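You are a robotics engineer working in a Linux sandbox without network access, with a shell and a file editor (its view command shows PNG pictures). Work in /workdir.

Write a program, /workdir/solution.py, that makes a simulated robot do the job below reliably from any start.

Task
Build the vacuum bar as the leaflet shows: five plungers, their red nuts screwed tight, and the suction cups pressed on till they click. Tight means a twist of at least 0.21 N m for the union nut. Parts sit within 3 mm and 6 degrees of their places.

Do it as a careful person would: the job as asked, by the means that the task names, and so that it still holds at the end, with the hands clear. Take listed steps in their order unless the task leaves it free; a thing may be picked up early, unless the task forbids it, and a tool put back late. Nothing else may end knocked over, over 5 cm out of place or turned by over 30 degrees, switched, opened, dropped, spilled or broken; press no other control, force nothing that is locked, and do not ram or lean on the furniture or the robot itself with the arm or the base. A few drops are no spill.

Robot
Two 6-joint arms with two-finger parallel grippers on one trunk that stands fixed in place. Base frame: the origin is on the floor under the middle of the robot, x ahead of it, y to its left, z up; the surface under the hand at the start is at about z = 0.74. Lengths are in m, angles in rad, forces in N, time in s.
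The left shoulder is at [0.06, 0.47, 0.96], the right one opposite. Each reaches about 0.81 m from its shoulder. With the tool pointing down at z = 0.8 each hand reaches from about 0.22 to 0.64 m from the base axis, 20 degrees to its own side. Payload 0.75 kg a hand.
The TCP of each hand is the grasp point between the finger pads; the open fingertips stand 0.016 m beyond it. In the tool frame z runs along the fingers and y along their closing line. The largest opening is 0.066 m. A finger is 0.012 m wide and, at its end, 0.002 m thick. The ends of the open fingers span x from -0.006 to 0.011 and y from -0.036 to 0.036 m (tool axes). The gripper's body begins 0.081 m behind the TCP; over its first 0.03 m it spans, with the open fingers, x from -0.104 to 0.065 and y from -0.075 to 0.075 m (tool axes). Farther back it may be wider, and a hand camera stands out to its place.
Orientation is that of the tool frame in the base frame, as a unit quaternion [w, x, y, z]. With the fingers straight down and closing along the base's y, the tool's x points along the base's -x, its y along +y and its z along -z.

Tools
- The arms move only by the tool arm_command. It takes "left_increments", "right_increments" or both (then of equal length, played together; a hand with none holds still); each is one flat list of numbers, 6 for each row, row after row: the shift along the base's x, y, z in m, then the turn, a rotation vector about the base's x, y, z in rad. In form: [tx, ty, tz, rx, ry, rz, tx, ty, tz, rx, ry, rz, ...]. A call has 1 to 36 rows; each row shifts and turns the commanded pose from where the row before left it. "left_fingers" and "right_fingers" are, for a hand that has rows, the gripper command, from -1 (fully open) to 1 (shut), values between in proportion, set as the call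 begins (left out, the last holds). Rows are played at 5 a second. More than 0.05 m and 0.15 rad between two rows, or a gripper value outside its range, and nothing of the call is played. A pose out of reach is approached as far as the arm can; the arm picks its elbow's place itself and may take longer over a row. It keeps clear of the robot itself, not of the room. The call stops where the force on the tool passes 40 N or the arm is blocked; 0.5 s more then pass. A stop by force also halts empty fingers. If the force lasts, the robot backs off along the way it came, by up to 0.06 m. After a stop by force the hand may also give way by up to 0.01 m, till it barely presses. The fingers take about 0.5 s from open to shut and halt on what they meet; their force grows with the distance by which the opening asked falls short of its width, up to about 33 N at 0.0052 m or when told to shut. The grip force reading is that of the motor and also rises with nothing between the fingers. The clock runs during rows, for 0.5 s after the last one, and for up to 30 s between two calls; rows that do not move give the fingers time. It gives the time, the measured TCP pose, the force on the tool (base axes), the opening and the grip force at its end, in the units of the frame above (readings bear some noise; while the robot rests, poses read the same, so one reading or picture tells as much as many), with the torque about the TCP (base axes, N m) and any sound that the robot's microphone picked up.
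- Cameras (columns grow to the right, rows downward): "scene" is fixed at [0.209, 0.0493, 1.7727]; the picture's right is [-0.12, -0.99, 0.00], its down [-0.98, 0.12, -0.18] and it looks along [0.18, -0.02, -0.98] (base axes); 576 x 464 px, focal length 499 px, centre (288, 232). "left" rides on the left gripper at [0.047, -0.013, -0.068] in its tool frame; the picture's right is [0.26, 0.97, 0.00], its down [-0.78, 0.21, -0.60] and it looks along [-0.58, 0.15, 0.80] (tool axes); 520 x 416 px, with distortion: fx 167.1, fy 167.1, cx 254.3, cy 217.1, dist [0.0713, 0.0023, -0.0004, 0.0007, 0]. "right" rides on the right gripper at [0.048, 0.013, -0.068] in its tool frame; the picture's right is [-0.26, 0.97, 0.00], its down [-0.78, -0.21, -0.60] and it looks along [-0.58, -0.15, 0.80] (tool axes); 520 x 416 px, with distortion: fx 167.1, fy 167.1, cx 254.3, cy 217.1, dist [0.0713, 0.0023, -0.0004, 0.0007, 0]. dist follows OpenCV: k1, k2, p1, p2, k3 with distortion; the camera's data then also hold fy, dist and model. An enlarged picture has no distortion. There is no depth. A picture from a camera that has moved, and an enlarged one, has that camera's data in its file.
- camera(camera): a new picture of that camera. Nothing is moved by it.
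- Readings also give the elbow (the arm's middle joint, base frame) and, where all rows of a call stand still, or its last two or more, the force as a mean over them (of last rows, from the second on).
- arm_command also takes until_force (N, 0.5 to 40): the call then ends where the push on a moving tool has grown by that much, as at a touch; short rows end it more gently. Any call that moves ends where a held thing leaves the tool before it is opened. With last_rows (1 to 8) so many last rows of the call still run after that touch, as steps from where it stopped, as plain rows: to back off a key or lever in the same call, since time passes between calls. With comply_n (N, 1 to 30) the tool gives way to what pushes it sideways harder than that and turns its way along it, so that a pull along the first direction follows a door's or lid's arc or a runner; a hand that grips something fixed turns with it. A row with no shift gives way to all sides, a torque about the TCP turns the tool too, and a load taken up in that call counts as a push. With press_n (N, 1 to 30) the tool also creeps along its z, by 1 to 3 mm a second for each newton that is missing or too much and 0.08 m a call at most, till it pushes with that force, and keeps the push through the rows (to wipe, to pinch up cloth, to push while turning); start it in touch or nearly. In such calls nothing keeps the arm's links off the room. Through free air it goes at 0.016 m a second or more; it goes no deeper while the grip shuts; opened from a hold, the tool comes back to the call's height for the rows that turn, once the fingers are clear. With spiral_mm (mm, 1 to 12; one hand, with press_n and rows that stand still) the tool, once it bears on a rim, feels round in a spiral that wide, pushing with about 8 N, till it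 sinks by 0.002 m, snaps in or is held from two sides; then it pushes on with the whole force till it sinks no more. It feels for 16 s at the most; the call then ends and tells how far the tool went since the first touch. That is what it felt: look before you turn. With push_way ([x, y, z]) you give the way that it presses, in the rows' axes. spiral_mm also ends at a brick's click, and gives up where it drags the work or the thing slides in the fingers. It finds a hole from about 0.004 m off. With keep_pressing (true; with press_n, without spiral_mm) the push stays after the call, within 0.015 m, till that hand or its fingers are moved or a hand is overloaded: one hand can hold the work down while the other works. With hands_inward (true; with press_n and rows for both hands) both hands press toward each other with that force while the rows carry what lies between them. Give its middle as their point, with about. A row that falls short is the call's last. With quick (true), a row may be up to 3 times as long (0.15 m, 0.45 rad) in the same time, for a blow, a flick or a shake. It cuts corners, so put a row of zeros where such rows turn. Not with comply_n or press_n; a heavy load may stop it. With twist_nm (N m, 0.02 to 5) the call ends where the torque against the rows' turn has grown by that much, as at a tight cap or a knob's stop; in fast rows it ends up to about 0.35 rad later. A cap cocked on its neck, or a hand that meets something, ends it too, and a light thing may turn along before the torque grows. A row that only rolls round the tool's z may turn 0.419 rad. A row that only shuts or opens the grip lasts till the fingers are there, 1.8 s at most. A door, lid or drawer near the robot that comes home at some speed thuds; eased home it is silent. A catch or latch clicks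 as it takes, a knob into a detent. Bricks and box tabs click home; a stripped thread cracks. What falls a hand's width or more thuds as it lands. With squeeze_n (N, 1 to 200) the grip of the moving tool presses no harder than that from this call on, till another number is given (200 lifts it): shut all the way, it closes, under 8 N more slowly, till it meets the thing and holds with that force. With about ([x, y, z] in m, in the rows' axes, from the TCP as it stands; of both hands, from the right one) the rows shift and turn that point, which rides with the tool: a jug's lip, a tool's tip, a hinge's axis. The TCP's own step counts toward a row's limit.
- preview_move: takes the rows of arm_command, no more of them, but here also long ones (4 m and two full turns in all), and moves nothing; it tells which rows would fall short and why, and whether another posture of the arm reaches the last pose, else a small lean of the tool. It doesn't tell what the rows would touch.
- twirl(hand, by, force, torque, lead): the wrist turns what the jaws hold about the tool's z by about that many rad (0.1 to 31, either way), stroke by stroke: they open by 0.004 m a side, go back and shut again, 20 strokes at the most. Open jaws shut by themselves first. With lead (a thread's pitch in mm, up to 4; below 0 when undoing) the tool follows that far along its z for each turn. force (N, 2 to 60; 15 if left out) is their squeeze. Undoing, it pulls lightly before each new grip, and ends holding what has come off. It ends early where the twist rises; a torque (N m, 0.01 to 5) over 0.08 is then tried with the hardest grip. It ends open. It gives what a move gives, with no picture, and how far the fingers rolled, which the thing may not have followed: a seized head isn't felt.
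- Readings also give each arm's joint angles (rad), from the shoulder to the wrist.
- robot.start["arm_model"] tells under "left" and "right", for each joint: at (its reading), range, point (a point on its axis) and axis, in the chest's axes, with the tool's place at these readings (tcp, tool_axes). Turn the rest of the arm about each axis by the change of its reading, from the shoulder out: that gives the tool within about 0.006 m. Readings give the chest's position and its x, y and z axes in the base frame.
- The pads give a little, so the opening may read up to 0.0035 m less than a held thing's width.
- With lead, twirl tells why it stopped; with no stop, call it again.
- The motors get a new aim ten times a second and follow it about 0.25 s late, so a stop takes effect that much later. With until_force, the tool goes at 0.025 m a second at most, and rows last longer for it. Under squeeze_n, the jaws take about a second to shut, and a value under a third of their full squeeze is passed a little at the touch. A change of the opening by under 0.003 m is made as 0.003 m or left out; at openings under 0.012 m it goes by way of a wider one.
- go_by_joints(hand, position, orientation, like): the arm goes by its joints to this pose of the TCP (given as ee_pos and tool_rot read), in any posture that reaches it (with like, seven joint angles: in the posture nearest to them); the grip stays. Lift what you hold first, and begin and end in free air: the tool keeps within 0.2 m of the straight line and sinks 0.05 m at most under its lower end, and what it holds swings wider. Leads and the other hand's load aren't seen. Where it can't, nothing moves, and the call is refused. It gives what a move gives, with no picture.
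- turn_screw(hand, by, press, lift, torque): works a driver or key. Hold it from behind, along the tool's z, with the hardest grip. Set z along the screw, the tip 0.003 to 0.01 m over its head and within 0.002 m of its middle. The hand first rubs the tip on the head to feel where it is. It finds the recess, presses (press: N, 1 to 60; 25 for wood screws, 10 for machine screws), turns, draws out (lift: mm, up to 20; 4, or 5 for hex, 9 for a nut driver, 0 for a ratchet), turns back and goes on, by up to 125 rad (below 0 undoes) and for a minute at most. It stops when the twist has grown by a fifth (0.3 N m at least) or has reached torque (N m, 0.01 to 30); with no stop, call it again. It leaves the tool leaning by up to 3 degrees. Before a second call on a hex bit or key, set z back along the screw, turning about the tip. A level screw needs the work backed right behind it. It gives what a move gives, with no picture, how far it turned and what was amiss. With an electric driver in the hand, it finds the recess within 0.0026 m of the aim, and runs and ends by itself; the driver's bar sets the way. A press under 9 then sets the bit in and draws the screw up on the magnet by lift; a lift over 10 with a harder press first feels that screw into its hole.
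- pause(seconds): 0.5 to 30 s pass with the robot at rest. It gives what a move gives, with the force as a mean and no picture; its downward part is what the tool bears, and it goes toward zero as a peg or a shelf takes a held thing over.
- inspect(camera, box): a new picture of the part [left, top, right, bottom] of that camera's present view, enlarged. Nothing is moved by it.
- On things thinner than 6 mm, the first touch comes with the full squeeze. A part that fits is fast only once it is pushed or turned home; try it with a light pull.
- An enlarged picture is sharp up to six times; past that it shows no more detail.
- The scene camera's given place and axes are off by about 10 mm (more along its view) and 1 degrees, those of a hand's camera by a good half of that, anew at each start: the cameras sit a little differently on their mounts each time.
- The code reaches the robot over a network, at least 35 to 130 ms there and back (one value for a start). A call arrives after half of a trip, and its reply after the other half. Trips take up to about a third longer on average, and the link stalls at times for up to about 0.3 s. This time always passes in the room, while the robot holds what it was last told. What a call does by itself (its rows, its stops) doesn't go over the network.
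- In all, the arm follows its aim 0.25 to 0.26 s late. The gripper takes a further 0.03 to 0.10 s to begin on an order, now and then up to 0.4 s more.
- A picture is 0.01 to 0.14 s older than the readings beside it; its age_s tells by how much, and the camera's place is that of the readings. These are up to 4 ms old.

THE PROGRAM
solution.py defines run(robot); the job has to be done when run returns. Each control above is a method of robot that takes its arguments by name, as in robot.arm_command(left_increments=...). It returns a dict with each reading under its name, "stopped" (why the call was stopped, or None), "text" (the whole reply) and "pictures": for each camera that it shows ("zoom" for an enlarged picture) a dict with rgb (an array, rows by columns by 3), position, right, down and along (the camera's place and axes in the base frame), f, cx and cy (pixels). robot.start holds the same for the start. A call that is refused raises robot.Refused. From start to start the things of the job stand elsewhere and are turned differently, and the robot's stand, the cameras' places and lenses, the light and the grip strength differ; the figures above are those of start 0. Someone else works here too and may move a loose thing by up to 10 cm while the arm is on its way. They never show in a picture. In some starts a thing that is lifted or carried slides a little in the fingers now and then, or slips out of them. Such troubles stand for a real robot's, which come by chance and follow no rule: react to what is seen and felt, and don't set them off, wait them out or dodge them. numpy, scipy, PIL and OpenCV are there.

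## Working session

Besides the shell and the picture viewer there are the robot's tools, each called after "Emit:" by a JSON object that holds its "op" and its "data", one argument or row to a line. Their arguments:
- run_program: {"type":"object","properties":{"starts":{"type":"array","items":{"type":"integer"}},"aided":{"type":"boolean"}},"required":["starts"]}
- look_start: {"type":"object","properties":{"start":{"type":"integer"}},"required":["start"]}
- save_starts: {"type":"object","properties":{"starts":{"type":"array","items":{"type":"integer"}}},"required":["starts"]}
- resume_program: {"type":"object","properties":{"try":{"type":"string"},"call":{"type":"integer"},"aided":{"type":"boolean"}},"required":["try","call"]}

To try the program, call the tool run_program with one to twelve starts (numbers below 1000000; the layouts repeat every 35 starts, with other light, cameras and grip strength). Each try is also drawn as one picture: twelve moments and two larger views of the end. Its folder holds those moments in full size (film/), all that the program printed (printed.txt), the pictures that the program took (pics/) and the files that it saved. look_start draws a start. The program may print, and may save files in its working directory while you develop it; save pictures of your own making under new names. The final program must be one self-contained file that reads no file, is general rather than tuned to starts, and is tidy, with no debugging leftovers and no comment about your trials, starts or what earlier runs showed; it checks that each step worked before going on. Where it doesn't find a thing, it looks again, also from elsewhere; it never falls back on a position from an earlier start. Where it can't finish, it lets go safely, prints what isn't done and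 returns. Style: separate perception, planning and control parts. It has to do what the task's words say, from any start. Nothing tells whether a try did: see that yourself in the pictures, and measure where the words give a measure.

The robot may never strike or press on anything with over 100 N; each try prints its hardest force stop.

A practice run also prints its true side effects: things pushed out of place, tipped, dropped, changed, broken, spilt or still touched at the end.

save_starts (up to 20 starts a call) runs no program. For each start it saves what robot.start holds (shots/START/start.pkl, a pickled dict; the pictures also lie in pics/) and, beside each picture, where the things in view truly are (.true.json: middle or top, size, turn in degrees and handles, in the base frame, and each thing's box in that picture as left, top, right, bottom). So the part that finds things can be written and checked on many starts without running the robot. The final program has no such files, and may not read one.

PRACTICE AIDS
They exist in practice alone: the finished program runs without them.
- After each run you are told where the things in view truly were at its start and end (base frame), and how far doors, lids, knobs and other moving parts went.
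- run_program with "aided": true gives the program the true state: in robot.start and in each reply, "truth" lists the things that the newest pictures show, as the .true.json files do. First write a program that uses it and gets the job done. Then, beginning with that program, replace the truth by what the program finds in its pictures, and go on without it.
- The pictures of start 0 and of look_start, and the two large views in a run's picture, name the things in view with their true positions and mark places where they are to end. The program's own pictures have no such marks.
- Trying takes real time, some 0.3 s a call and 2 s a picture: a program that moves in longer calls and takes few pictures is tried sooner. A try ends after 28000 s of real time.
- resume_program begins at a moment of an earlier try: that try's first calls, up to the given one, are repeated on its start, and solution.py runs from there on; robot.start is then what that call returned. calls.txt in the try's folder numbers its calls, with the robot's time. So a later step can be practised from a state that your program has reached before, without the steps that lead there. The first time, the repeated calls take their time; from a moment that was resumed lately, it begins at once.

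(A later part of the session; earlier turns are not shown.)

```bash
cd /workdir && cat src/e_fit.py src/f_detect.py src/g_arm.py
```

```text
class Outline:
    """The edges of a body (given in the camera's frame) as they fall in a view."""

    def __init__(self, view, body, hidden=None):
        frame = body.frame
        self.pixel_size = length(body.mark) / view.f
        points, tangents = body.shape.outline(frame.into(np.zeros(3)), max(1.5 * self.pixel_size, 0.7 * MM))
        points = frame.out(points)
        pixels = view.project(points)
        along = unit(view.project(points + 1e-4 * tangents @ frame.R.T) - pixels)
        keep = view.contains(pixels) & (points[:, 2] > 0.01)
        if hidden is not None:
            keep &= ~hidden(points)
        self.share = keep.mean()
        self.points, self.pixels = points[keep], pixels[keep]
        self.normals = np.c_[along[:, 1], -along[:, 0]][keep]


class Fit:
    """A body fitted in the camera's frame, with the share of its outline that found an edge."""

    def __init__(self, view, body, score, share, information):
        self.body, self.score, self.share, self.information = body, score, share, information
        x, y, z = body.mark
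        self.sighting = np.array([x / z, y / z, np.log(z)])
        sideways = np.hypot(0.25 / view.f, 0.15 * MM / z) / max(score * share / 0.5, 0.3)
        self.spread = np.array([sideways, sideways, 0.015 + sideways * z / 0.01])


def edge_response(view, pixels, normals, shifts, blur):
    """Mean strength of well-directed edges under an outline, for each of some shifts."""
    low = np.maximum(pixels.min(0) + shifts.min(0) - 4, 0).astype(int)
    high = np.minimum(pixels.max(0) + shifts.max(0) + 5, view.size).astype(int)
    patch = cv2.GaussianBlur(view.tone[low[1]:high[1], low[0]:high[0]], (0, 0), blur)
    gx, gy = (cv2.Sobel(patch, cv2.CV_32F, *order) * (1 + blur) / 8 for order in ((1, 0), (0, 1)))
    xx, yy, xy = (gx * gx).sum(-1), (gy * gy).sum(-1), (gx * gy).sum(-1)
    field = np.dstack([xx - yy, 2 * xy]) / (xx + yy + 12.0 ** 2)[..., None]
    doubled = np.c_[normals[:, 0] ** 2 - normals[:, 1] ** 2, 2 * normals[:, 0] * normals[:, 1]]
    values = view.sample(field, pixels[None] + shifts[:, None] - low)
    return np.einsum("spk,pk->s", values, doubled) / len(pixels)


def search_body(view, body, reach, depth_reach=0.0, hidden=None):
    """Moves a body across and along the line of sight to where its outline best meets edges.

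    Returns how well it does so, and the body.
    """
    best, depth = (-np.inf, body), length(body.mark)
    steps = min(int(depth_reach / depth / 0.03), 5)
    for scale in 1 + 0.03 * np.arange(-steps, steps + 1):
        mark = body.mark * scale
        outline = Outline(view, Body.at_mark(body.shape, mark, body.axis), hidden)
        if len(outline.points) < 12:
            continue
        stride = max(1.0, 0.45 * MM / outline.pixel_size)
        count = min(int(reach / outline.pixel_size / stride) + 1, 36)
        shifts = np.mgrid[-count:count + 1, -count:count + 1].reshape(2, -1).T * stride
        shifts = shifts[np.hypot(*shifts.T) <= count * stride]
        thin = slice(None, None, len(outline.points) // 120 + 1)
        response = edge_response(view, outline.pixels[thin], outline.normals[thin], shifts, 0.6 * stride)
        if response.max() > best[0]:
            ray = view.ray(view.project(mark) + shifts[response.argmax()])
            best = response.max(), Body.at_mark(body.shape, ray * mark[2] / ray[2], body.axis)
    return best


def fit_body(view, body, depth_spread, lean_spread=0.0, hidden=None):
    """Draws a body's outline onto the edges of a view. None if too little of it shows."""
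    shape, mark, axis = body.shape, body.mark, body.axis
    sight = unit(mark)
    prior = np.zeros((6, 6))
    prior[:3, :3] = np.outer(sight, sight) / depth_spread ** 2 + np.eye(3) / 0.02 ** 2
    prior[3:, 3:] = np.eye(3) / max(lean_spread, 1e-5) ** 2
    for reach in np.r_[np.geomspace(0.9 * MM, shape.slack, 5), shape.slack]:
        outline = Outline(view, Body.at_mark(shape, mark, axis), hidden)
        if len(outline.points) < 12:
            return None
        reach = max(reach / outline.pixel_size, 1.5)
        offset, strength = view.edges(outline.pixels, outline.normals, reach)
        pull = np.stack([np.sum((view.project(outline.points + 1e-5 * way) - outline.pixels) * outline.normals, 1)
                         for way in np.eye(3)], 1) / 1e-5
        slopes = np.c_[pull, np.cross(outline.points - mark, pull)]
        trust = strength ** 2 / (strength ** 2 + 5.0 ** 2)
        gone = np.r_[mark - body.mark, rotvec(rot_between(body.axis, axis))]
        step = np.zeros(6)
        for scale in (1.5, 0.8, 0.6):
            weights = trust * robust_weights(offset - slopes @ step, scale * reach) / (0.8 * reach) ** 2
            information = slopes.T * weights @ slopes
            step = np.linalg.solve(information + prior, slopes.T @ (weights * offset) - prior @ gone)
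        mark, axis = mark + step[:3], rot(step[3:]) @ axis
    score = np.mean(trust * robust_weights(offset - slopes @ step, 0.7 * reach))
    return Fit(view, Body.at_mark(shape, mark, axis), float(score), outline.share, information)


def locate(view, guesses, reach, depth_spread, lean_spread=0.0, hidden=None):
    """The best fit that grows from any of some guesses, or None."""
    found = sorted((search_body(view, guess, reach, depth_spread, hidden) for guess in guesses), key=lambda f: -f[0])
    fits = [fit_body(view, body, depth_spread, lean_spread, hidden) for _, body in found[:3]]
    return max((fit for fit in fits if fit), key=lambda fit: fit.score, default=None)


def finger_corners(gap, side, back=35):
    """Corners of a finger's last stretch (back millimetres long) in the tool's frame."""
    corners = [(x, side * (y + gap / 2 / MM), 16 - depth)
               for depth in (0, back)
               for x in (-1.86 - 0.345 * depth, 8.01 + 0.204 * depth)
               for y in (0.03 + 0.092 * depth, 1.59 + 0.432 * depth)]
    return np.array(corners) * MM


def finger_shadow(mount, gap):
    """A test for the points (camera's frame) that lie behind the fingers."""
    hulls = []
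    for side in (-1, 1):
        corners = mount.into(finger_corners(gap, side, back=55))
        flat = corners[:, :2] / corners[:, 2:]
        hulls.append(flat[cv2.convexHull(flat.astype(np.float32), returnPoints=False).ravel()])

    def hidden(points):
        flat = points[:, :2] / np.maximum(points[:, 2:], 1e-4)
        result = np.zeros(len(points), bool)
        for hull in hulls:
            along = unit(np.roll(hull, -1, 0) - hull)
            outside = (flat[:, None] - hull) * np.c_[along[:, 1], -along[:, 0]]
            result |= outside.sum(-1).max(1) < 0.006
        return result

    return hidden


def bar_shadow(frame):
    """A test for the points that lie behind the bar, whose frame is given in the camera's."""
    eye, corners = frame.into(np.zeros(3)), np.array([[[-183, -20, 8]], [[183, 20, BAR_TOP / MM - 1.5]]]) * MM

    def hidden(points):
        local = frame.into(points)
        enter, leave = np.sort((corners - local) / (eye - local + 1e-12), axis=0)
        return np.maximum(enter.max(1), 0) < np.minimum(leave.min(1), 1)

    return hidden


def finger_outline(mount, gap):
    """Points and tangents along the outline of both fingertips, in the tool's frame."""
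    points, tangents = [], []
    for side in (-1, 1):
        corners = finger_corners(gap, side)
        seen = mount.into(corners)
        hull = cv2.convexHull((seen[:, :2] / seen[:, 2:]).astype(np.float32), returnPoints=False).ravel()
        for first, second in zip(hull, np.roll(hull, -1)):
            if min(first, second) < 4:
                edge = corners[second] - corners[first]
                count = int(np.sqrt(length(edge) / MM) * 2.2)
                points += [corners[first] + edge * (k + 0.7) / (count + 0.4) for k in range(count)]
                tangents += [unit(edge)] * count
    return np.array(points), np.array(tangents)


def fit_mount(shots, nominal, change):
    """The camera's true place on the hand, from (view, opening) pairs that show the fingers.

    Returns a score, the change from the nominal mount and its information matrix.
    """
    prior = np.diag(1 / np.r_[[7 * MM] * 3, [0.5 * DEG] * 3] ** 2)
    widest = min(view.f for view, _ in shots)
    for reach in (0.16, 0.12, 0.08, 0.05, 0.03, 0.02, 0.012, 0.008, 0.005, 0.005, 0.005):
        information, pull, scores = np.zeros((6, 6)), np.zeros(6), []
        mount = nominal.nudged(change)
        for view, gap in shots:
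            if reach > 0.04 and view.f > widest:
                continue
            points, tangents = finger_outline(mount, gap)
            pixels = view.project(mount.into(points))
            along = unit(view.project(mount.into(points + 1e-4 * tangents)) - pixels)
            normals = np.c_[along[:, 1], -along[:, 0]]
            span = max(reach * view.f, 1.5)
            offset, strength = view.edges(pixels, normals, span, rising=True)
            dark = view.sample(view.smooth, pixels + (offset[:, None] - 2.5) * normals).max(-1) < 95
            inside = view.contains(pixels, 3)
            weights = inside * dark * (strength > 6) * robust_weights(offset, 0.8 * span)
            slopes = np.stack([np.sum((view.project(nominal.nudged(change + 1e-5 * way).into(points)) - pixels)
                                      * normals, 1) for way in np.eye(6)], 1) / 1e-5
            information += slopes.T * weights @ slopes / (0.3 * span) ** 2
            pull += slopes.T @ (weights * offset) / (0.3 * span) ** 2
            scores.append(weights.sum() / max(inside.sum(), 1))
        change = change + np.linalg.solve(information + prior, pull - prior @ change)
    return min(scores), change, information


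# ======================================================================
# Perception: finding things by their colours
# ======================================================================

TABLE_COLOUR = np.array([112.0, 137.0, 117.0])
BAR_TABS = np.array([[along, side, 8] for along in (-151, 151) for side in (-33, 33)]) * MM


def white_balance(view):
    """Gains that give the table, as this camera sees it, its usual colour."""
    r, g, b = np.moveaxis(view.smooth, -1, 0)
    greenish = (g > 1.04 * r) & (g > 1.02 * b) & (g * g > 1.25 * r * b) & (g > 50)
    return TABLE_COLOUR / np.median(view.smooth[greenish], 0) if greenish.mean() > 0.02 else np.ones(3)


class Colours:
    """Masks of the colours that matter in a view."""

    def __init__(self, view, gains):
        r, g, b = np.moveaxis(view.smooth * gains + 4, -1, 0).astype(np.float32)
        self.red = (r > 1.8 * g) & (r > 1.8 * b) & (g < 1.4 * b) & (r > 40)
        self.blue = (b > 2.1 * r) & (b > 1.35 * g) & (b > 50)
        self.orange = (r > 1.4 * g) & (g > 1.7 * b) & (r > 60)
        self.table = (g > 1.11 * r) & (g < 1.5 * r) & (g > 1.06 * b) & (g < 1.35 * b) & (g > 50)
        self.grey = (np.max([r, g, b], 0) < 1.17 * np.min([r, g, b], 0)) & (g > 70) & ~self.table
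        self.yellow = (np.minimum(r, g) - b) / (g + 20)
        by_orange = cv2.dilate(cv2.erode(np.uint8(self.orange), np.ones((3, 3))), np.ones((9, 9))) > 0
        self.brassy = (r < 1.42 * g) & (r > 0.93 * g) & ~by_orange

    def brass(self, width):
        """Yellow specks that are narrower than `width` pixels."""
        speck = cv2.morphologyEx(self.yellow, cv2.MORPH_TOPHAT, disc(int(width) // 2))
        return self.brassy & (self.yellow > 0.13) & (speck > 0.13)


def on_level(camera, rays, z):
    """Where rays of a camera meet a level plane; those that miss it end far away."""
    rays = rays @ camera.R.T
    return camera.p + rays * (camera.p[2] - z) / np.maximum(-rays[..., 2:], 1e-3)


def spots(view, camera, mask, z, narrowest, widest):
    """The middles of the blobs that, taken to be at height z, have a fitting width."""
    found = []
    for contour in cv2.findContours(mask.astype(np.uint8), cv2.RETR_LIST, cv2.CHAIN_APPROX_NONE)[0]:
        if cv2.contourArea(contour, oriented=True) > 0:
            continue
        corners = contour + np.array([[-0.5, 0], [0.5, 0], [0, -0.5], [0, 0.5]])
        rays = view.ray(cv2.convexHull(corners.reshape(-1, 2).astype(np.float32))[:, 0])
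        facing = axes_of(unit(rays.mean(0)), X)
        flat = rays @ facing
        middle, sides, _ = cv2.minAreaRect((flat[:, 1:] / flat[:, :1]).astype(np.float32))
        point = on_level(camera, facing @ np.r_[1, middle], z)
        distance = length(point - camera.p)
        if narrowest < max(sides) * distance < widest and distance < 0.6:
            found.append(point)
    return found


def share_in(view, camera, mask, points):
    """The share of some points (on the last axis but one) that fall on a mask."""
    seen = camera.into(points)
    pixels = view.project(seen)
    columns, rows = np.moveaxis(np.clip(np.round(pixels), 0, view.size - 1).astype(int), -1, 0)
    return np.mean(mask[rows, columns] & view.contains(pixels, 0) & (seen[..., 2] > 0.01), -1)


def find_leads(view, camera, colours, table_z):
    """Where there seem to be parts on the table: (shape, a point in it)."""
    ring = np.array([heading(turn) for turn in np.arange(16) * np.pi / 8]) * 32 * MM
    brass = colours.brass(view.f * 18 * MM / (camera.p[2] - table_z))
    leads = []
    for shape, mask, widths in ((NUT, colours.red, (20, 62)), (CUP, colours.blue, (20, 68)), (PLUNGER, brass, (4, 16))):
        for point in spots(view, camera, mask, table_z + shape.spot, *np.multiply(widths, MM)):
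            if share_in(view, camera, colours.table, point * [1, 1, 0] + table_z * UP + ring) > 0.2:
                leads.append((shape, point))
    return leads


def find_bar(view, camera, colours, table_z):
    """The bar's (x, y, yaw) by its orange feet and grey top, roughly. None if it doesn't show."""
    tabs = (BAR_TABS[:, None] + np.array([[0, 0, 0], [9, 0, 0], [-9, 0, 0], [0, 7, 0], [0, -7, 0]]) * MM)
    top = np.array([[x, y, BAR_TOP / MM] for x in range(-170, 171, 17) for y in (-14, 14)]) * MM
    yaws = np.arange(0, 360, 1.0) * DEG
    turns = np.array([about_z(yaw) for yaw in yaws])
    best = 0.8, None
    for spot, tab in itertools.product(spots(view, camera, colours.orange, table_z + 8 * MM, 15 * MM, 45 * MM),
                                       BAR_TABS[:2]):
        middles = spot - turns @ tab
        feet, band = (np.einsum("nij,pj->npi", turns, points.reshape(-1, 3)) + middles[:, None]
                      for points in (tabs, top))
        score = (share_in(view, camera, colours.orange, feet) + share_in(view, camera, colours.grey, band)
                 - 3 * share_in(view, camera, colours.table, band))
        score = np.convolve(np.r_[score[-1], score, score[0]], [0.25, 0.5, 0.25], "valid")
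        if score.max() > best[0]:
            best = score.max(), np.r_[middles[score.argmax(), :2], yaws[score.argmax()] % np.pi]
    return best[1]


def resting(shape, camera, point, table_z, poses):
    """The bodies, one for each (axis, level) pose, whose coloured spot a camera would see at a point."""
    ray = unit(camera.into(point))
    return [Body(shape, on_level(camera, ray, table_z + level + shape.spot * axis[2]) - shape.spot * axis, axis)
            for axis, level in poses]


# ======================================================================
# Estimation: the arms and the world
# ======================================================================

class Arm:
    """The kinematics of one arm. The left arm's angles are mirrored, so both share the formulas."""
    JOINTS = [0, 1, 3, 4, 5, 6]
    STIFFNESS = np.array([60, 300, 230, 105, 40, 10])  # N m / rad

    def __init__(self, start, name):
        model = start["arm_model"][name]
        _, shoulder, elbow, _, wrist, _ = np.array(model["point"])[self.JOINTS]
        self.shoulder = shoulder + start["chest position"]
        self.upper, self.fore = length(elbow - shoulder), length(wrist - elbow)
        self.hand = length(model["tcp"] - wrist)
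        self.bend = np.arctan2(np.dot(cross(UP, elbow - shoulder), model["axis"][1]),
                               elbow[2] - shoulder[2]) - model["at"][1]
        self.side = 1 if name == "left" else -1
        self.mirror = np.array([-self.side, 1, 1, -self.side, 1, -self.side])
        self.limits = np.array(model["range"])[self.JOINTS]
        self.reach = self.upper + self.fore - 14 * MM  # of the wrist, with the elbow still bent
        tool = Pose(np.add(model["tcp"], start["chest position"]),
                    Rotation.from_matrix(np.transpose(model["tool_axes"])).as_matrix())
        self.wide_view = View(start["pictures"][name])
        self.mount = tool.inverse() @ self.wide_view.read_pose

    def chain(self, angles):
        """The tool's pose, and a point on each joint's axis with that axis."""
        swing = about_z(angles[0])
        elbow = self.shoulder + self.upper * swing @ about_y(angles[1] + self.bend)[:, 2]
        forearm = swing @ about_y(angles[1] + angles[2]) @ about_z(angles[3])
        wrist = elbow + self.fore * forearm[:, 2]
        tool = forearm @ about_y(angles[4]) @ about_z(angles[5])
        points = np.array([self.shoulder, self.shoulder, elbow, wrist, wrist, wrist])
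        axes = np.array([UP, swing[:, 1], swing[:, 1], forearm[:, 2], forearm[:, 1], tool[:, 2]])
        return Pose(wrist + self.hand * tool[:, 2], tool), points, axes

    def pose(self, angles):
        return self.chain(angles)[0]

    def stretch(self, pose):
        """From the shoulder to the wrist."""
        return pose.p - self.hand * pose.R[..., 2] - self.shoulder

    def angles(self, pose):
        """Joint angles for a pose or an array of poses; for one out of reach, those of the stretched arm."""
        x, y, z = np.moveaxis(self.stretch(pose), -1, 0)
        span = np.clip(np.sqrt(x * x + y * y + z * z), 0.05, self.upper + self.fore - 1e-4)
        at_shoulder = np.arccos((span ** 2 + self.upper ** 2 - self.fore ** 2) / (2 * span * self.upper))
        at_wrist = np.arccos((span ** 2 + self.fore ** 2 - self.upper ** 2) / (2 * span * self.fore))
        swing, slope = np.arctan2(y, x), np.arctan2(np.hypot(x, y), z)
        lift = slope - at_shoulder - self.bend
        hand = np.swapaxes(about_z(swing) @ about_y(slope + at_wrist), -1, -2) @ pose.R
        return np.stack([swing, lift, slope + at_wrist - lift, np.arctan2(hand[..., 1, 2], hand[..., 0, 2]),
                         np.arccos(np.clip(hand[..., 2, 2], -1, 1)), np.arctan2(hand[..., 2, 1], -hand[..., 2, 0])], -1)

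    def within_reach(self, pose, spare=8 * MM):
        """The pose, drawn level toward the shoulder if the arm has too little length to spare for it."""
        stretch = self.stretch(pose)
        excess = length(stretch[:2]) - np.sqrt((self.upper + self.fore - spare) ** 2 - stretch[2] ** 2)
        return pose.shifted(-unit(stretch * [1, 1, 0]) * max(excess, 0))

    def strain(self, angles, force):
        """How far the aim of each joint has to lie beyond its angle for the tool to push with a force."""
        tool, points, axes = self.chain(angles)
        return np.cross(axes, tool.p - points) @ force / self.STIFFNESS

    def load(self, angles):
        """Roughly the torque with which the arm's weight bears on each joint."""
        tool, points, axes = self.chain(angles)
        centres = np.array([points[1:3].mean(0), points[2:4].mean(0), points[3], tool.out([-0.015, 0, -0.11])])
        weights = np.array([8, 6, 3, 7]) * (np.arange(6)[:, None] <= [1, 2, 3, 5])
        return np.einsum("jm,jmk,jk->j", weights, np.cross(UP, centres - points[:, None]), axes)
```

```bash
cd /workdir && cat src/h_world.py src/i_eye.py
```

```text
class Part:
    """A loose part. Its slots in the world's state hold x, y, its foot's level, and the table's height."""

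    def __init__(self, shape, slots, axis):
        self.shape, self.slots, self.axis = shape, slots, axis

    def body(self, state):
        x, y, level, table = state[self.slots]
        return Body(self.shape, [x, y, table + level], self.axis)


class Fitting:
    """A socket or a part on it. Its slots hold the bar's x, y and yaw, and the table's height."""

    def __init__(self, shape, slots, number, level):
        self.shape, self.slots, self.number, self.level = shape, slots, number, level
        self.turned = 0.0  # how far it has been screwed down

    def body(self, state):
        x, y, yaw, table = state[self.slots]
        return Body(self.shape, [x, y, table + BAR_TOP + self.level] + (self.number - 2) * SOCKET_PITCH * heading(yaw))

    def bearing(self, shape, level):
        """A part on the same socket."""
        return Fitting(shape, self.slots, self.number, level)


class World:
    """A Kalman filter over the errors of the arms and cameras and the places of the things.

    Each arm has joint offsets, sag under its own weight, a camera that sits a little
    off its mount, and the rounding of its readings, which is drawn anew with each move.
    """
    OFFSET, SAG, MOUNT, ROUNDING = (np.arange(6) + 6 * k for k in range(4))
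    GATE = 20  # squared deviations beyond which a sighting is not of the thing expected

    def __init__(self, arms):
        self.arms = arms
        self.state, self.cover = np.zeros(0), np.zeros((0, 0))
        spread = np.r_[np.array([1.3, 0.9, 0.9, 2.5, 2.2, 3.5]) * DEG, np.array([0, 1, 2, 8, 8, 0.1]) * 1e-3,
                       [7 * MM] * 3, [0.5 * DEG] * 3, [0.6e-3] * 6]
        self.slots = {name: self.extend(np.zeros(24), spread) for name in arms}
        self.table = self.extend([TABLE_Z], [1 * MM])[0]
        self.bar = self.extend([0.5, 0, np.pi / 2], [1, 1, 1])
        self.bar_known = False
        self.loose = []
        self.stacks = [[Fitting(SOCKET, np.r_[self.bar, self.table], number, 0.0)] for number in range(5)]
        self.floor_views = []  # (arm's name, joint angles, mask of the bare table) of each wide picture

    def extend(self, values, spread):
        slots = len(self.state) + np.arange(len(values))
        self.state, self.cover = np.r_[self.state, values], np.pad(self.cover, (0, len(values)))
        self.reset(slots, values, spread)
        return slots

    def reset(self, slots, values, spread):
        """Forgets all that was known of some quantities, and starts them afresh."""
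        self.state[slots] = values
        self.cover[slots, :] = self.cover[:, slots] = 0
        self.loosen(slots, spread)

    def loosen(self, slots, spread):
        self.cover[slots, slots] += np.square(spread)

    def add_part(self, body, spread):
        slots = self.extend(body.foot - self.table_z * UP, [spread, spread, 0])
        self.loose.append(Part(body.shape, np.r_[slots, self.table], body.axis))
        return self.loose[-1]

    def parts(self, shape):
        return [part for part in self.loose if part.shape is shape]

    def missing(self, shape):
        """How many parts of a kind are neither fitted nor known to lie anywhere."""
        fitted = sum(fitting.shape is shape for stack in self.stacks for fitting in stack)
        return max(len(self.stacks) - fitted - len(self.parts(shape)), 0)

    def unsettle(self, thing, spread):
        """Allows for a thing having been moved."""
        self.loosen(thing.slots[:3], [spread, spread, spread / 0.2 * isinstance(thing, Fitting)])

    @property
    def table_z(self):
        return self.state[self.table]

    def body(self, thing):
        return thing.body(self.state)

    def things(self):
        """All round things: the loose parts, the sockets and what is on them."""
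        return self.loose + [fitting for stack in self.stacks for fitting in stack if self.bar_known]

    def bodies(self, without=()):
        return [self.body(thing) for thing in self.things() if thing not in without]

    def bar_frame(self):
        x, y, yaw = self.state[self.bar]
        return Pose([x, y, self.table_z], about_z(yaw))

    def note_move(self, name, travel):
        self.reset(self.slots[name][self.ROUNDING], 0, np.full(6, 0.6e-3))
        self.loosen(self.slots[name][self.OFFSET], 0.4e-3 * np.sqrt(np.abs(travel)))

    def offsets(self, name):
        return self.state[self.slots[name][self.OFFSET]]

    def bias(self, name, angles):
        """How far the joints truly stand from their motors."""
        return self.offsets(name) + self.state[self.slots[name][self.SAG]] * self.arms[name].load(angles)

    def rounding(self, name):
        return self.state[self.slots[name][self.ROUNDING]]

    def true_angles(self, name, angles):
        return angles + self.bias(name, angles) + self.rounding(name)

    def mount(self, name):
        return self.arms[name].mount.nudged(self.state[self.slots[name][self.MOUNT]])

    def tool(self, name, angles):
        return self.arms[name].pose(self.true_angles(name, angles))

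    def camera(self, name, angles):
        return self.tool(name, angles) @ self.mount(name)

    def predict(self, name, angles, things):
        """Where a camera should see the marks of some things, and how that depends on the state.

        A sighting is (x / z, y / z, log z) in the camera's frame.
        """
        arm, own = self.arms[name], self.slots[name]
        tool, points, axes = arm.chain(self.true_angles(name, angles))
        camera, load = tool @ self.mount(name), arm.load(angles)
        sightings, slopes = [], []
        for thing in things:
            mark = self.body(thing).mark
            x, y, z = seen = camera.into(mark)
            z = max(z, 0.01)
            moves = np.zeros((len(self.state), 3))
            by_joint = np.cross(mark - points, axes) @ camera.R
            moves[own] = np.r_[by_joint, by_joint * load[:, None], -np.eye(3), np.cross(seen, np.eye(3)), by_joint]
            for slot in thing.slots:
                nudged = self.state.copy()
                nudged[slot] += 1e-5
                moves[slot] = (thing.body(nudged).mark - mark) @ camera.R / 1e-5
            sightings.append([x / z, y / z, np.log(z)])
            slopes.append(np.array([[1, 0, -x / z], [0, 1, -y / z], [0, 0, 1]]) @ moves.T / z)
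        return np.ravel(sightings), np.vstack(slopes)

    def doubt(self, name, angles, thing):
        """How far across the line of sight a thing may be from where it is expected (one deviation)."""
        sighting, slopes = self.predict(name, angles, [thing])
        return np.exp(sighting[2]) * np.sqrt(np.linalg.eigvalsh(slopes[:2] @ self.cover @ slopes[:2].T)[-1])

    def match(self, name, angles, things, fits):
        """The largest set of (thing, fit) pairs that agree with the estimate and with each other."""
        if not things or not fits:
            return []
        sightings, slopes = self.predict(name, angles, things)
        slopes = slopes[np.arange(len(slopes)) % 3 < 2]
        seen = np.array([fit.sighting[:2] for fit in fits])
        noise = 4 * np.mean([fit.spread[0] for fit in fits]) ** 2 * np.eye(2)
        alike = np.array([[thing.shape is fit.body.shape for fit in fits] for thing in things])

        def surprises(expected, cover):
            own = np.einsum("iaib->iab", cover.reshape(len(things), 2, -1, 2)) + noise
            gaps = seen - expected[:, None]
            return np.where(alike, np.einsum("ija,iab,ijb->ij", gaps, np.linalg.inv(own), gaps), np.inf)

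        def grow(i, j, expected, cover):
            pairs, cost, table = [], 0, surprises(expected, cover)
            while table[i, j] < self.GATE:
                pairs, cost, rows = pairs + [(i, j)], cost + table[i, j] - self.GATE, slice(2 * i, 2 * i + 2)
                gain = cover[:, rows] @ np.linalg.inv(cover[rows, rows] + noise)
                expected = expected + (gain @ (seen[j] - expected[i])).reshape(-1, 2)
                cover = cover - gain @ cover[rows]
                table = surprises(expected, cover)
                for taken_thing, taken_fit in pairs:
                    table[taken_thing] = table[:, taken_fit] = np.inf
                i, j = np.unravel_index(table.argmin(), table.shape)
            return cost, pairs

        start = sightings.reshape(-1, 3)[:, :2], slopes @ self.cover @ slopes.T
        _, best = min([grow(i, j, *start) for i, j in np.argwhere(surprises(*start) < self.GATE)], default=(0, []))
        return [(things[i], fits[j]) for i, j in best]

    def update(self, name, angles, pairs):
        """Takes in the (thing, fit) pairs of one picture."""
        if not pairs:
            return
        things, fits = zip(*pairs)
        seen = np.concatenate([fit.sighting for fit in fits])
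        noise = np.diag(np.concatenate([fit.spread for fit in fits]) ** 2)
        before = self.state
        for _ in range(3):
            expected, slopes = self.predict(name, angles, things)
            gain = np.linalg.solve(slopes @ self.cover @ slopes.T + noise, slopes @ self.cover).T
            self.state = before + gain @ (seen - expected + slopes @ (self.state - before))
        self.shrink(gain, slopes, noise)

    def take_mount(self, name, change, information):
        """Takes in a measurement of a camera's place on its hand."""
        slots = self.slots[name][self.MOUNT]
        slopes, noise = np.eye(len(self.state))[slots], np.linalg.inv(information)
        gain = np.linalg.solve(slopes @ self.cover @ slopes.T + noise, slopes @ self.cover).T
        self.state = self.state + gain @ (change - self.state[slots])
        self.shrink(gain, slopes, noise)

    def shrink(self, gain, slopes, noise):
        keep = np.eye(len(self.state)) - gain @ slopes
        self.cover = keep @ self.cover @ keep.T + gain @ noise @ gain.T


class Eye:
    """Looks through one hand's camera, and tells the world what it sees."""
    GOOD = 0.45  # the score from which a fit is believed

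    def __init__(self, robot, world, hand):
        self.robot, self.world, self.hand = robot, world, hand
        self.lens = hand.arm.wide_view
        self.gains = white_balance(self.lens)

    def wide(self):
        return View(self.robot.camera(camera=self.hand.name)["pictures"][self.hand.name])

    def zoom(self, points, margin):
        """An enlarged picture of some points (camera's frame) and a margin round them."""
        points = np.asarray(points)
        pixels = self.lens.project(np.vstack([points + margin * way for way in (X, Y, -X, -Y)]))
        low, high, size = pixels.min(0), pixels.max(0), self.lens.size
        half = size / 2 * np.clip(np.max((high - low) / size), 1 / 6, 0.7)
        middle = np.clip((low + high) / 2, half, size - half)
        box = [int(round(value)) for value in np.r_[middle - half, middle + half]]
        return View(self.robot.inspect(camera=self.hand.name, box=box)["pictures"]["zoom"])

    def zoom_on(self, bodies, margin):
        ends = [body.point(height) for body in bodies for height in (0, body.shape.height)]
        return self.zoom(ends, max(body.shape.radius for body in bodies) + margin)

    def expected(self, thing):
        """The body of a thing, in the camera's frame."""
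        return self.world.body(thing).seen_from(self.hand.camera)

    def in_hand(self):
        """What the fingers hold, in the camera's frame."""
        return [self.hand.held.seen_from(self.world.mount(self.hand.name))] if self.hand.held else []

    def screen(self, bodies=()):
        """A test for the points behind the fingers, the bar or some bodies (all in the camera's frame)."""
        tests = [finger_shadow(self.world.mount(self.hand.name), self.hand.gap)] + [body.hides for body in bodies]
        if self.world.bar_known:
            tests.append(bar_shadow(self.hand.camera.inverse() @ self.world.bar_frame()))
        return lambda points: np.any([test(points) for test in tests], axis=0)

    def screen_for(self, thing):
        """A test for the points of a thing that anything else hides."""
        camera, sight = self.hand.camera, unit(self.expected(thing).mark)
        others = [body.seen_from(camera) for body in self.world.bodies([thing])]
        return self.screen([body for body in others if length(cross(sight, body.mark)) < 0.06] + self.in_hand())

    def believable(self, fit, share=0.5):
        return fit is not None and fit.score > self.GOOD and fit.share > share

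    def tell(self, pairs):
        self.world.update(self.hand.name, self.hand.angles, pairs)

    def calibrate(self):
        """Measures the camera's place on the hand by the fingers, at two openings."""
        shots, nominal = [], self.hand.arm.mount
        for gap in (20 * MM, MAX_GAP):
            self.hand.grip(gap, rest=3)
            tips = nominal.into(np.vstack([finger_corners(self.hand.gap, side, back=20) for side in (-1, 1)]))
            shots += [(self.wide(), self.hand.gap), (self.zoom(tips, 14 * MM), self.hand.gap)]
        score, change, information = max((fit_mount(shots, nominal, np.r_[0, 0, depth, 0, 0, 0])
                                          for depth in (-12 * MM, 0, 12 * MM)), key=lambda fit: fit[0])
        if score > 0.5:
            self.world.take_mount(self.hand.name, change, information / 4)
        return score > 0.5

    def sight_bar(self, view):
        """Finds the bar in a wide view, and measures it by its sockets or what tops them."""
        world, camera = self.world, self.hand.camera
        rough = find_bar(view, camera, Colours(view, self.gains), world.table_z)
        if rough is None:
            return False
        state, tops = world.state.copy(), [stack[-1] for stack in world.stacks]
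        state[world.bar] = rough
        fingers = finger_shadow(world.mount(self.hand.name), self.hand.gap)
        fits = [locate(view, [top.body(state).seen_from(camera)], 14 * MM, 5 * MM, hidden=fingers) for top in tops]
        pairs = [pair for pair in zip(tops, fits) if self.believable(pair[1], 0.7)]
        if len(pairs) < 2:
            return False
        tops, fits = map(list, zip(*pairs))
        if not world.bar_known or len(world.match(self.hand.name, self.hand.angles, tops, fits)) < 2:
            world.reset(world.bar, rough, [0.02, 0.02, 0.1])
        world.bar_known = True
        self.tell(world.match(self.hand.name, self.hand.angles, tops, fits))
        return True

    def scan(self, with_bar=False):
        """Measures the known things in a wide view, and takes a closer look at any new ones."""
        world, view = self.world, self.wide()
        if with_bar or not world.bar_known:
            self.sight_bar(view)
        camera, hidden, colours = self.hand.camera, self.screen(self.in_hand()), Colours(view, self.gains)
        leads = find_leads(view, camera, colours, world.table_z)
        sockets = [stack[0] for stack in world.stacks if world.bar_known and len(stack) == 1]
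        guesses = [resting(shape, camera, point, world.table_z, [(UP, 0)])[0]
                   for shape, point in leads if shape is not PLUNGER] + [world.body(socket) for socket in sockets]
        fits = [locate(view, [guess.seen_from(camera)], (12 if guess.shape is SOCKET else 4) * MM, 5 * MM,
                       hidden=hidden) for guess in guesses]
        fits = [fit for fit in fits if self.believable(fit, 0.8)]
        self.tell(world.match(self.hand.name, self.hand.angles, world.loose + sockets, fits))
        world.floor_views.append((self.hand.name, self.hand.angles, colours.table | colours.red | colours.blue))
        for fit in fits:
            shape = fit.body.shape
            if shape is not SOCKET and not self.explained(shape, fit.body.point(shape.spot)):
                self.adopt(fit)
        for shape, point in leads:
            if world.missing(shape) and not self.explained(shape, camera.into(point)):
                self.examine(shape, camera.into(point))

    def explained(self, shape, point):
        """Whether a spot of colour (camera's frame) belongs to a known thing."""
        camera = self.hand.camera
        bodies = [body.seen_from(camera) for body in self.world.bodies()] + self.in_hand()
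        known = [body.point(shape.spot) for body in bodies if body.shape is shape]
        return any(length(cross(unit(point), other)) < 0.018 for other in known)

    def examine(self, shape, point):
        """Enlarges a spot of colour (camera's frame), and adopts the part if it is one, however it lies."""
        camera, table_z = self.hand.camera, self.world.table_z
        view, hidden = self.zoom([point], 55 * MM if shape is PLUNGER else 32 * MM), self.screen()
        ends = [(UP, 0)] + [(-UP, shape.height)] * (shape is not PLUNGER)
        sides = [shape.on_side(azimuth) for azimuth in np.arange(0, 360, 10) * DEG]
        fits = []
        for poses, lean in ((ends, 0.0), (sides, 3 * DEG)):
            guesses = [body.seen_from(camera) for body in resting(shape, camera, camera.out(point), table_z, poses)]
            fits.append(locate(view, guesses, 4 * MM, 4 * MM, lean, hidden))
        fits = [fit for fit in fits if self.believable(fit)]
        if fits:
            self.adopt(max(fits, key=lambda fit: fit.score))

    def adopt(self, fit):
        """Enters a part that lies on the table into the world."""
        shape, camera = fit.body.shape, self.hand.camera
        seen = fit.body.placed_by(camera)
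        if seen.lying:
            axis, level = shape.on_side(azimuth_of(seen.axis))
        else:
            axis, level = (UP, 0) if seen.axis[2] > 0 else (-UP, shape.height)
        mark = on_level(camera, fit.body.mark, self.world.table_z + level + shape.mark * axis[2])
        self.tell([(self.world.add_part(Body.at_mark(shape, mark, axis), 0.05), fit)])

    def shows(self, thing):
        """Whether enough of a thing should be in view for measuring it."""
        return Outline(self.lens, self.expected(thing), self.screen_for(thing)).share > 0.35

    def sight(self, thing, view=None):
        """Measures a known thing closely. False if it isn't seen where it should be."""
        world, guess, lying = self.world, self.expected(thing), self.world.body(thing).lying
        reach = np.clip(3 * world.doubt(self.hand.name, self.hand.angles, thing), 6 * MM, 12 * MM)
        fit = locate(view or self.zoom_on([guess], reach), [guess], reach, 2 * MM, lying * 4 * DEG,
                     self.screen_for(thing))
        if not self.believable(fit, 0.15):
            return False
        if lying:
            thing.axis, _ = thing.shape.on_side(azimuth_of(self.hand.camera.R @ fit.body.axis))
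        if not world.match(self.hand.name, self.hand.angles, [thing], [fit]):
            world.unsettle(thing, 10 * MM)
        self.tell([(thing, fit)])
        return True

    def sight_held(self, view=None, blockers=()):
        """Measures how the held part sits in the fingers. False if it isn't seen there."""
        mount, held = self.world.mount(self.hand.name), self.hand.held
        view = view or self.zoom_on(self.in_hand(), 8 * MM)
        hidden = self.screen([self.expected(thing) for thing in blockers])
        for turns, reach in (([0], 3 * MM), (np.arange(-40, 41, 8) * DEG, 9 * MM)):
            guesses = [held.placed_by(Pose(np.zeros(3), np.eye(3)).turned(turn * Y, PINCH)) for turn in turns]
            fit = locate(view, [guess.seen_from(mount) for guess in guesses], reach, reach / 2, 3 * DEG, hidden)
            if self.believable(fit, 0.25):
                self.hand.held = fit.body.placed_by(mount)
                return True
        return False

    def sight_both(self, thing):
        """Measures the held part and a thing on the bar in one picture. False unless the thing is seen."""
        view = self.zoom_on(self.in_hand() + [self.expected(thing)], 4 * MM)
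        self.sight_held(view, [thing])
        return self.sight(thing, view)

    def seat_of(self, fitting, lowest, highest):
        """The level and the tilt with which a part is seen on its socket. None if it isn't seen there."""
        below = self.world.stacks[fitting.number][0 if fitting.shape is PLUNGER else 1]
        places = [fitting.bearing(fitting.shape, level) for level in np.arange(lowest, highest + 4 * MM, 4 * MM)]
        view = self.zoom_on([self.expected(thing) for thing in (below, places[0], places[-1])], 4 * MM)
        self.sight(below, view)
        fit = locate(view, [self.expected(place) for place in places], 4 * MM, 1.5 * MM,
                     4 * DEG * (fitting.shape is CUP), self.screen_for(fitting))
        if not self.believable(fit, 0.25):
            return None
        camera, socket = self.hand.camera, self.world.body(fitting.bearing(SOCKET, 0.0))
        ray, to_socket = camera.R @ fit.body.foot, socket.foot - camera.p
        miss = ray * (to_socket[:2] @ ray[:2]) / (ray[:2] @ ray[:2]) - to_socket
        return (miss[2], angle_between(camera.R @ fit.body.axis, UP)) if length(miss[:2]) < 4 * MM else None
```

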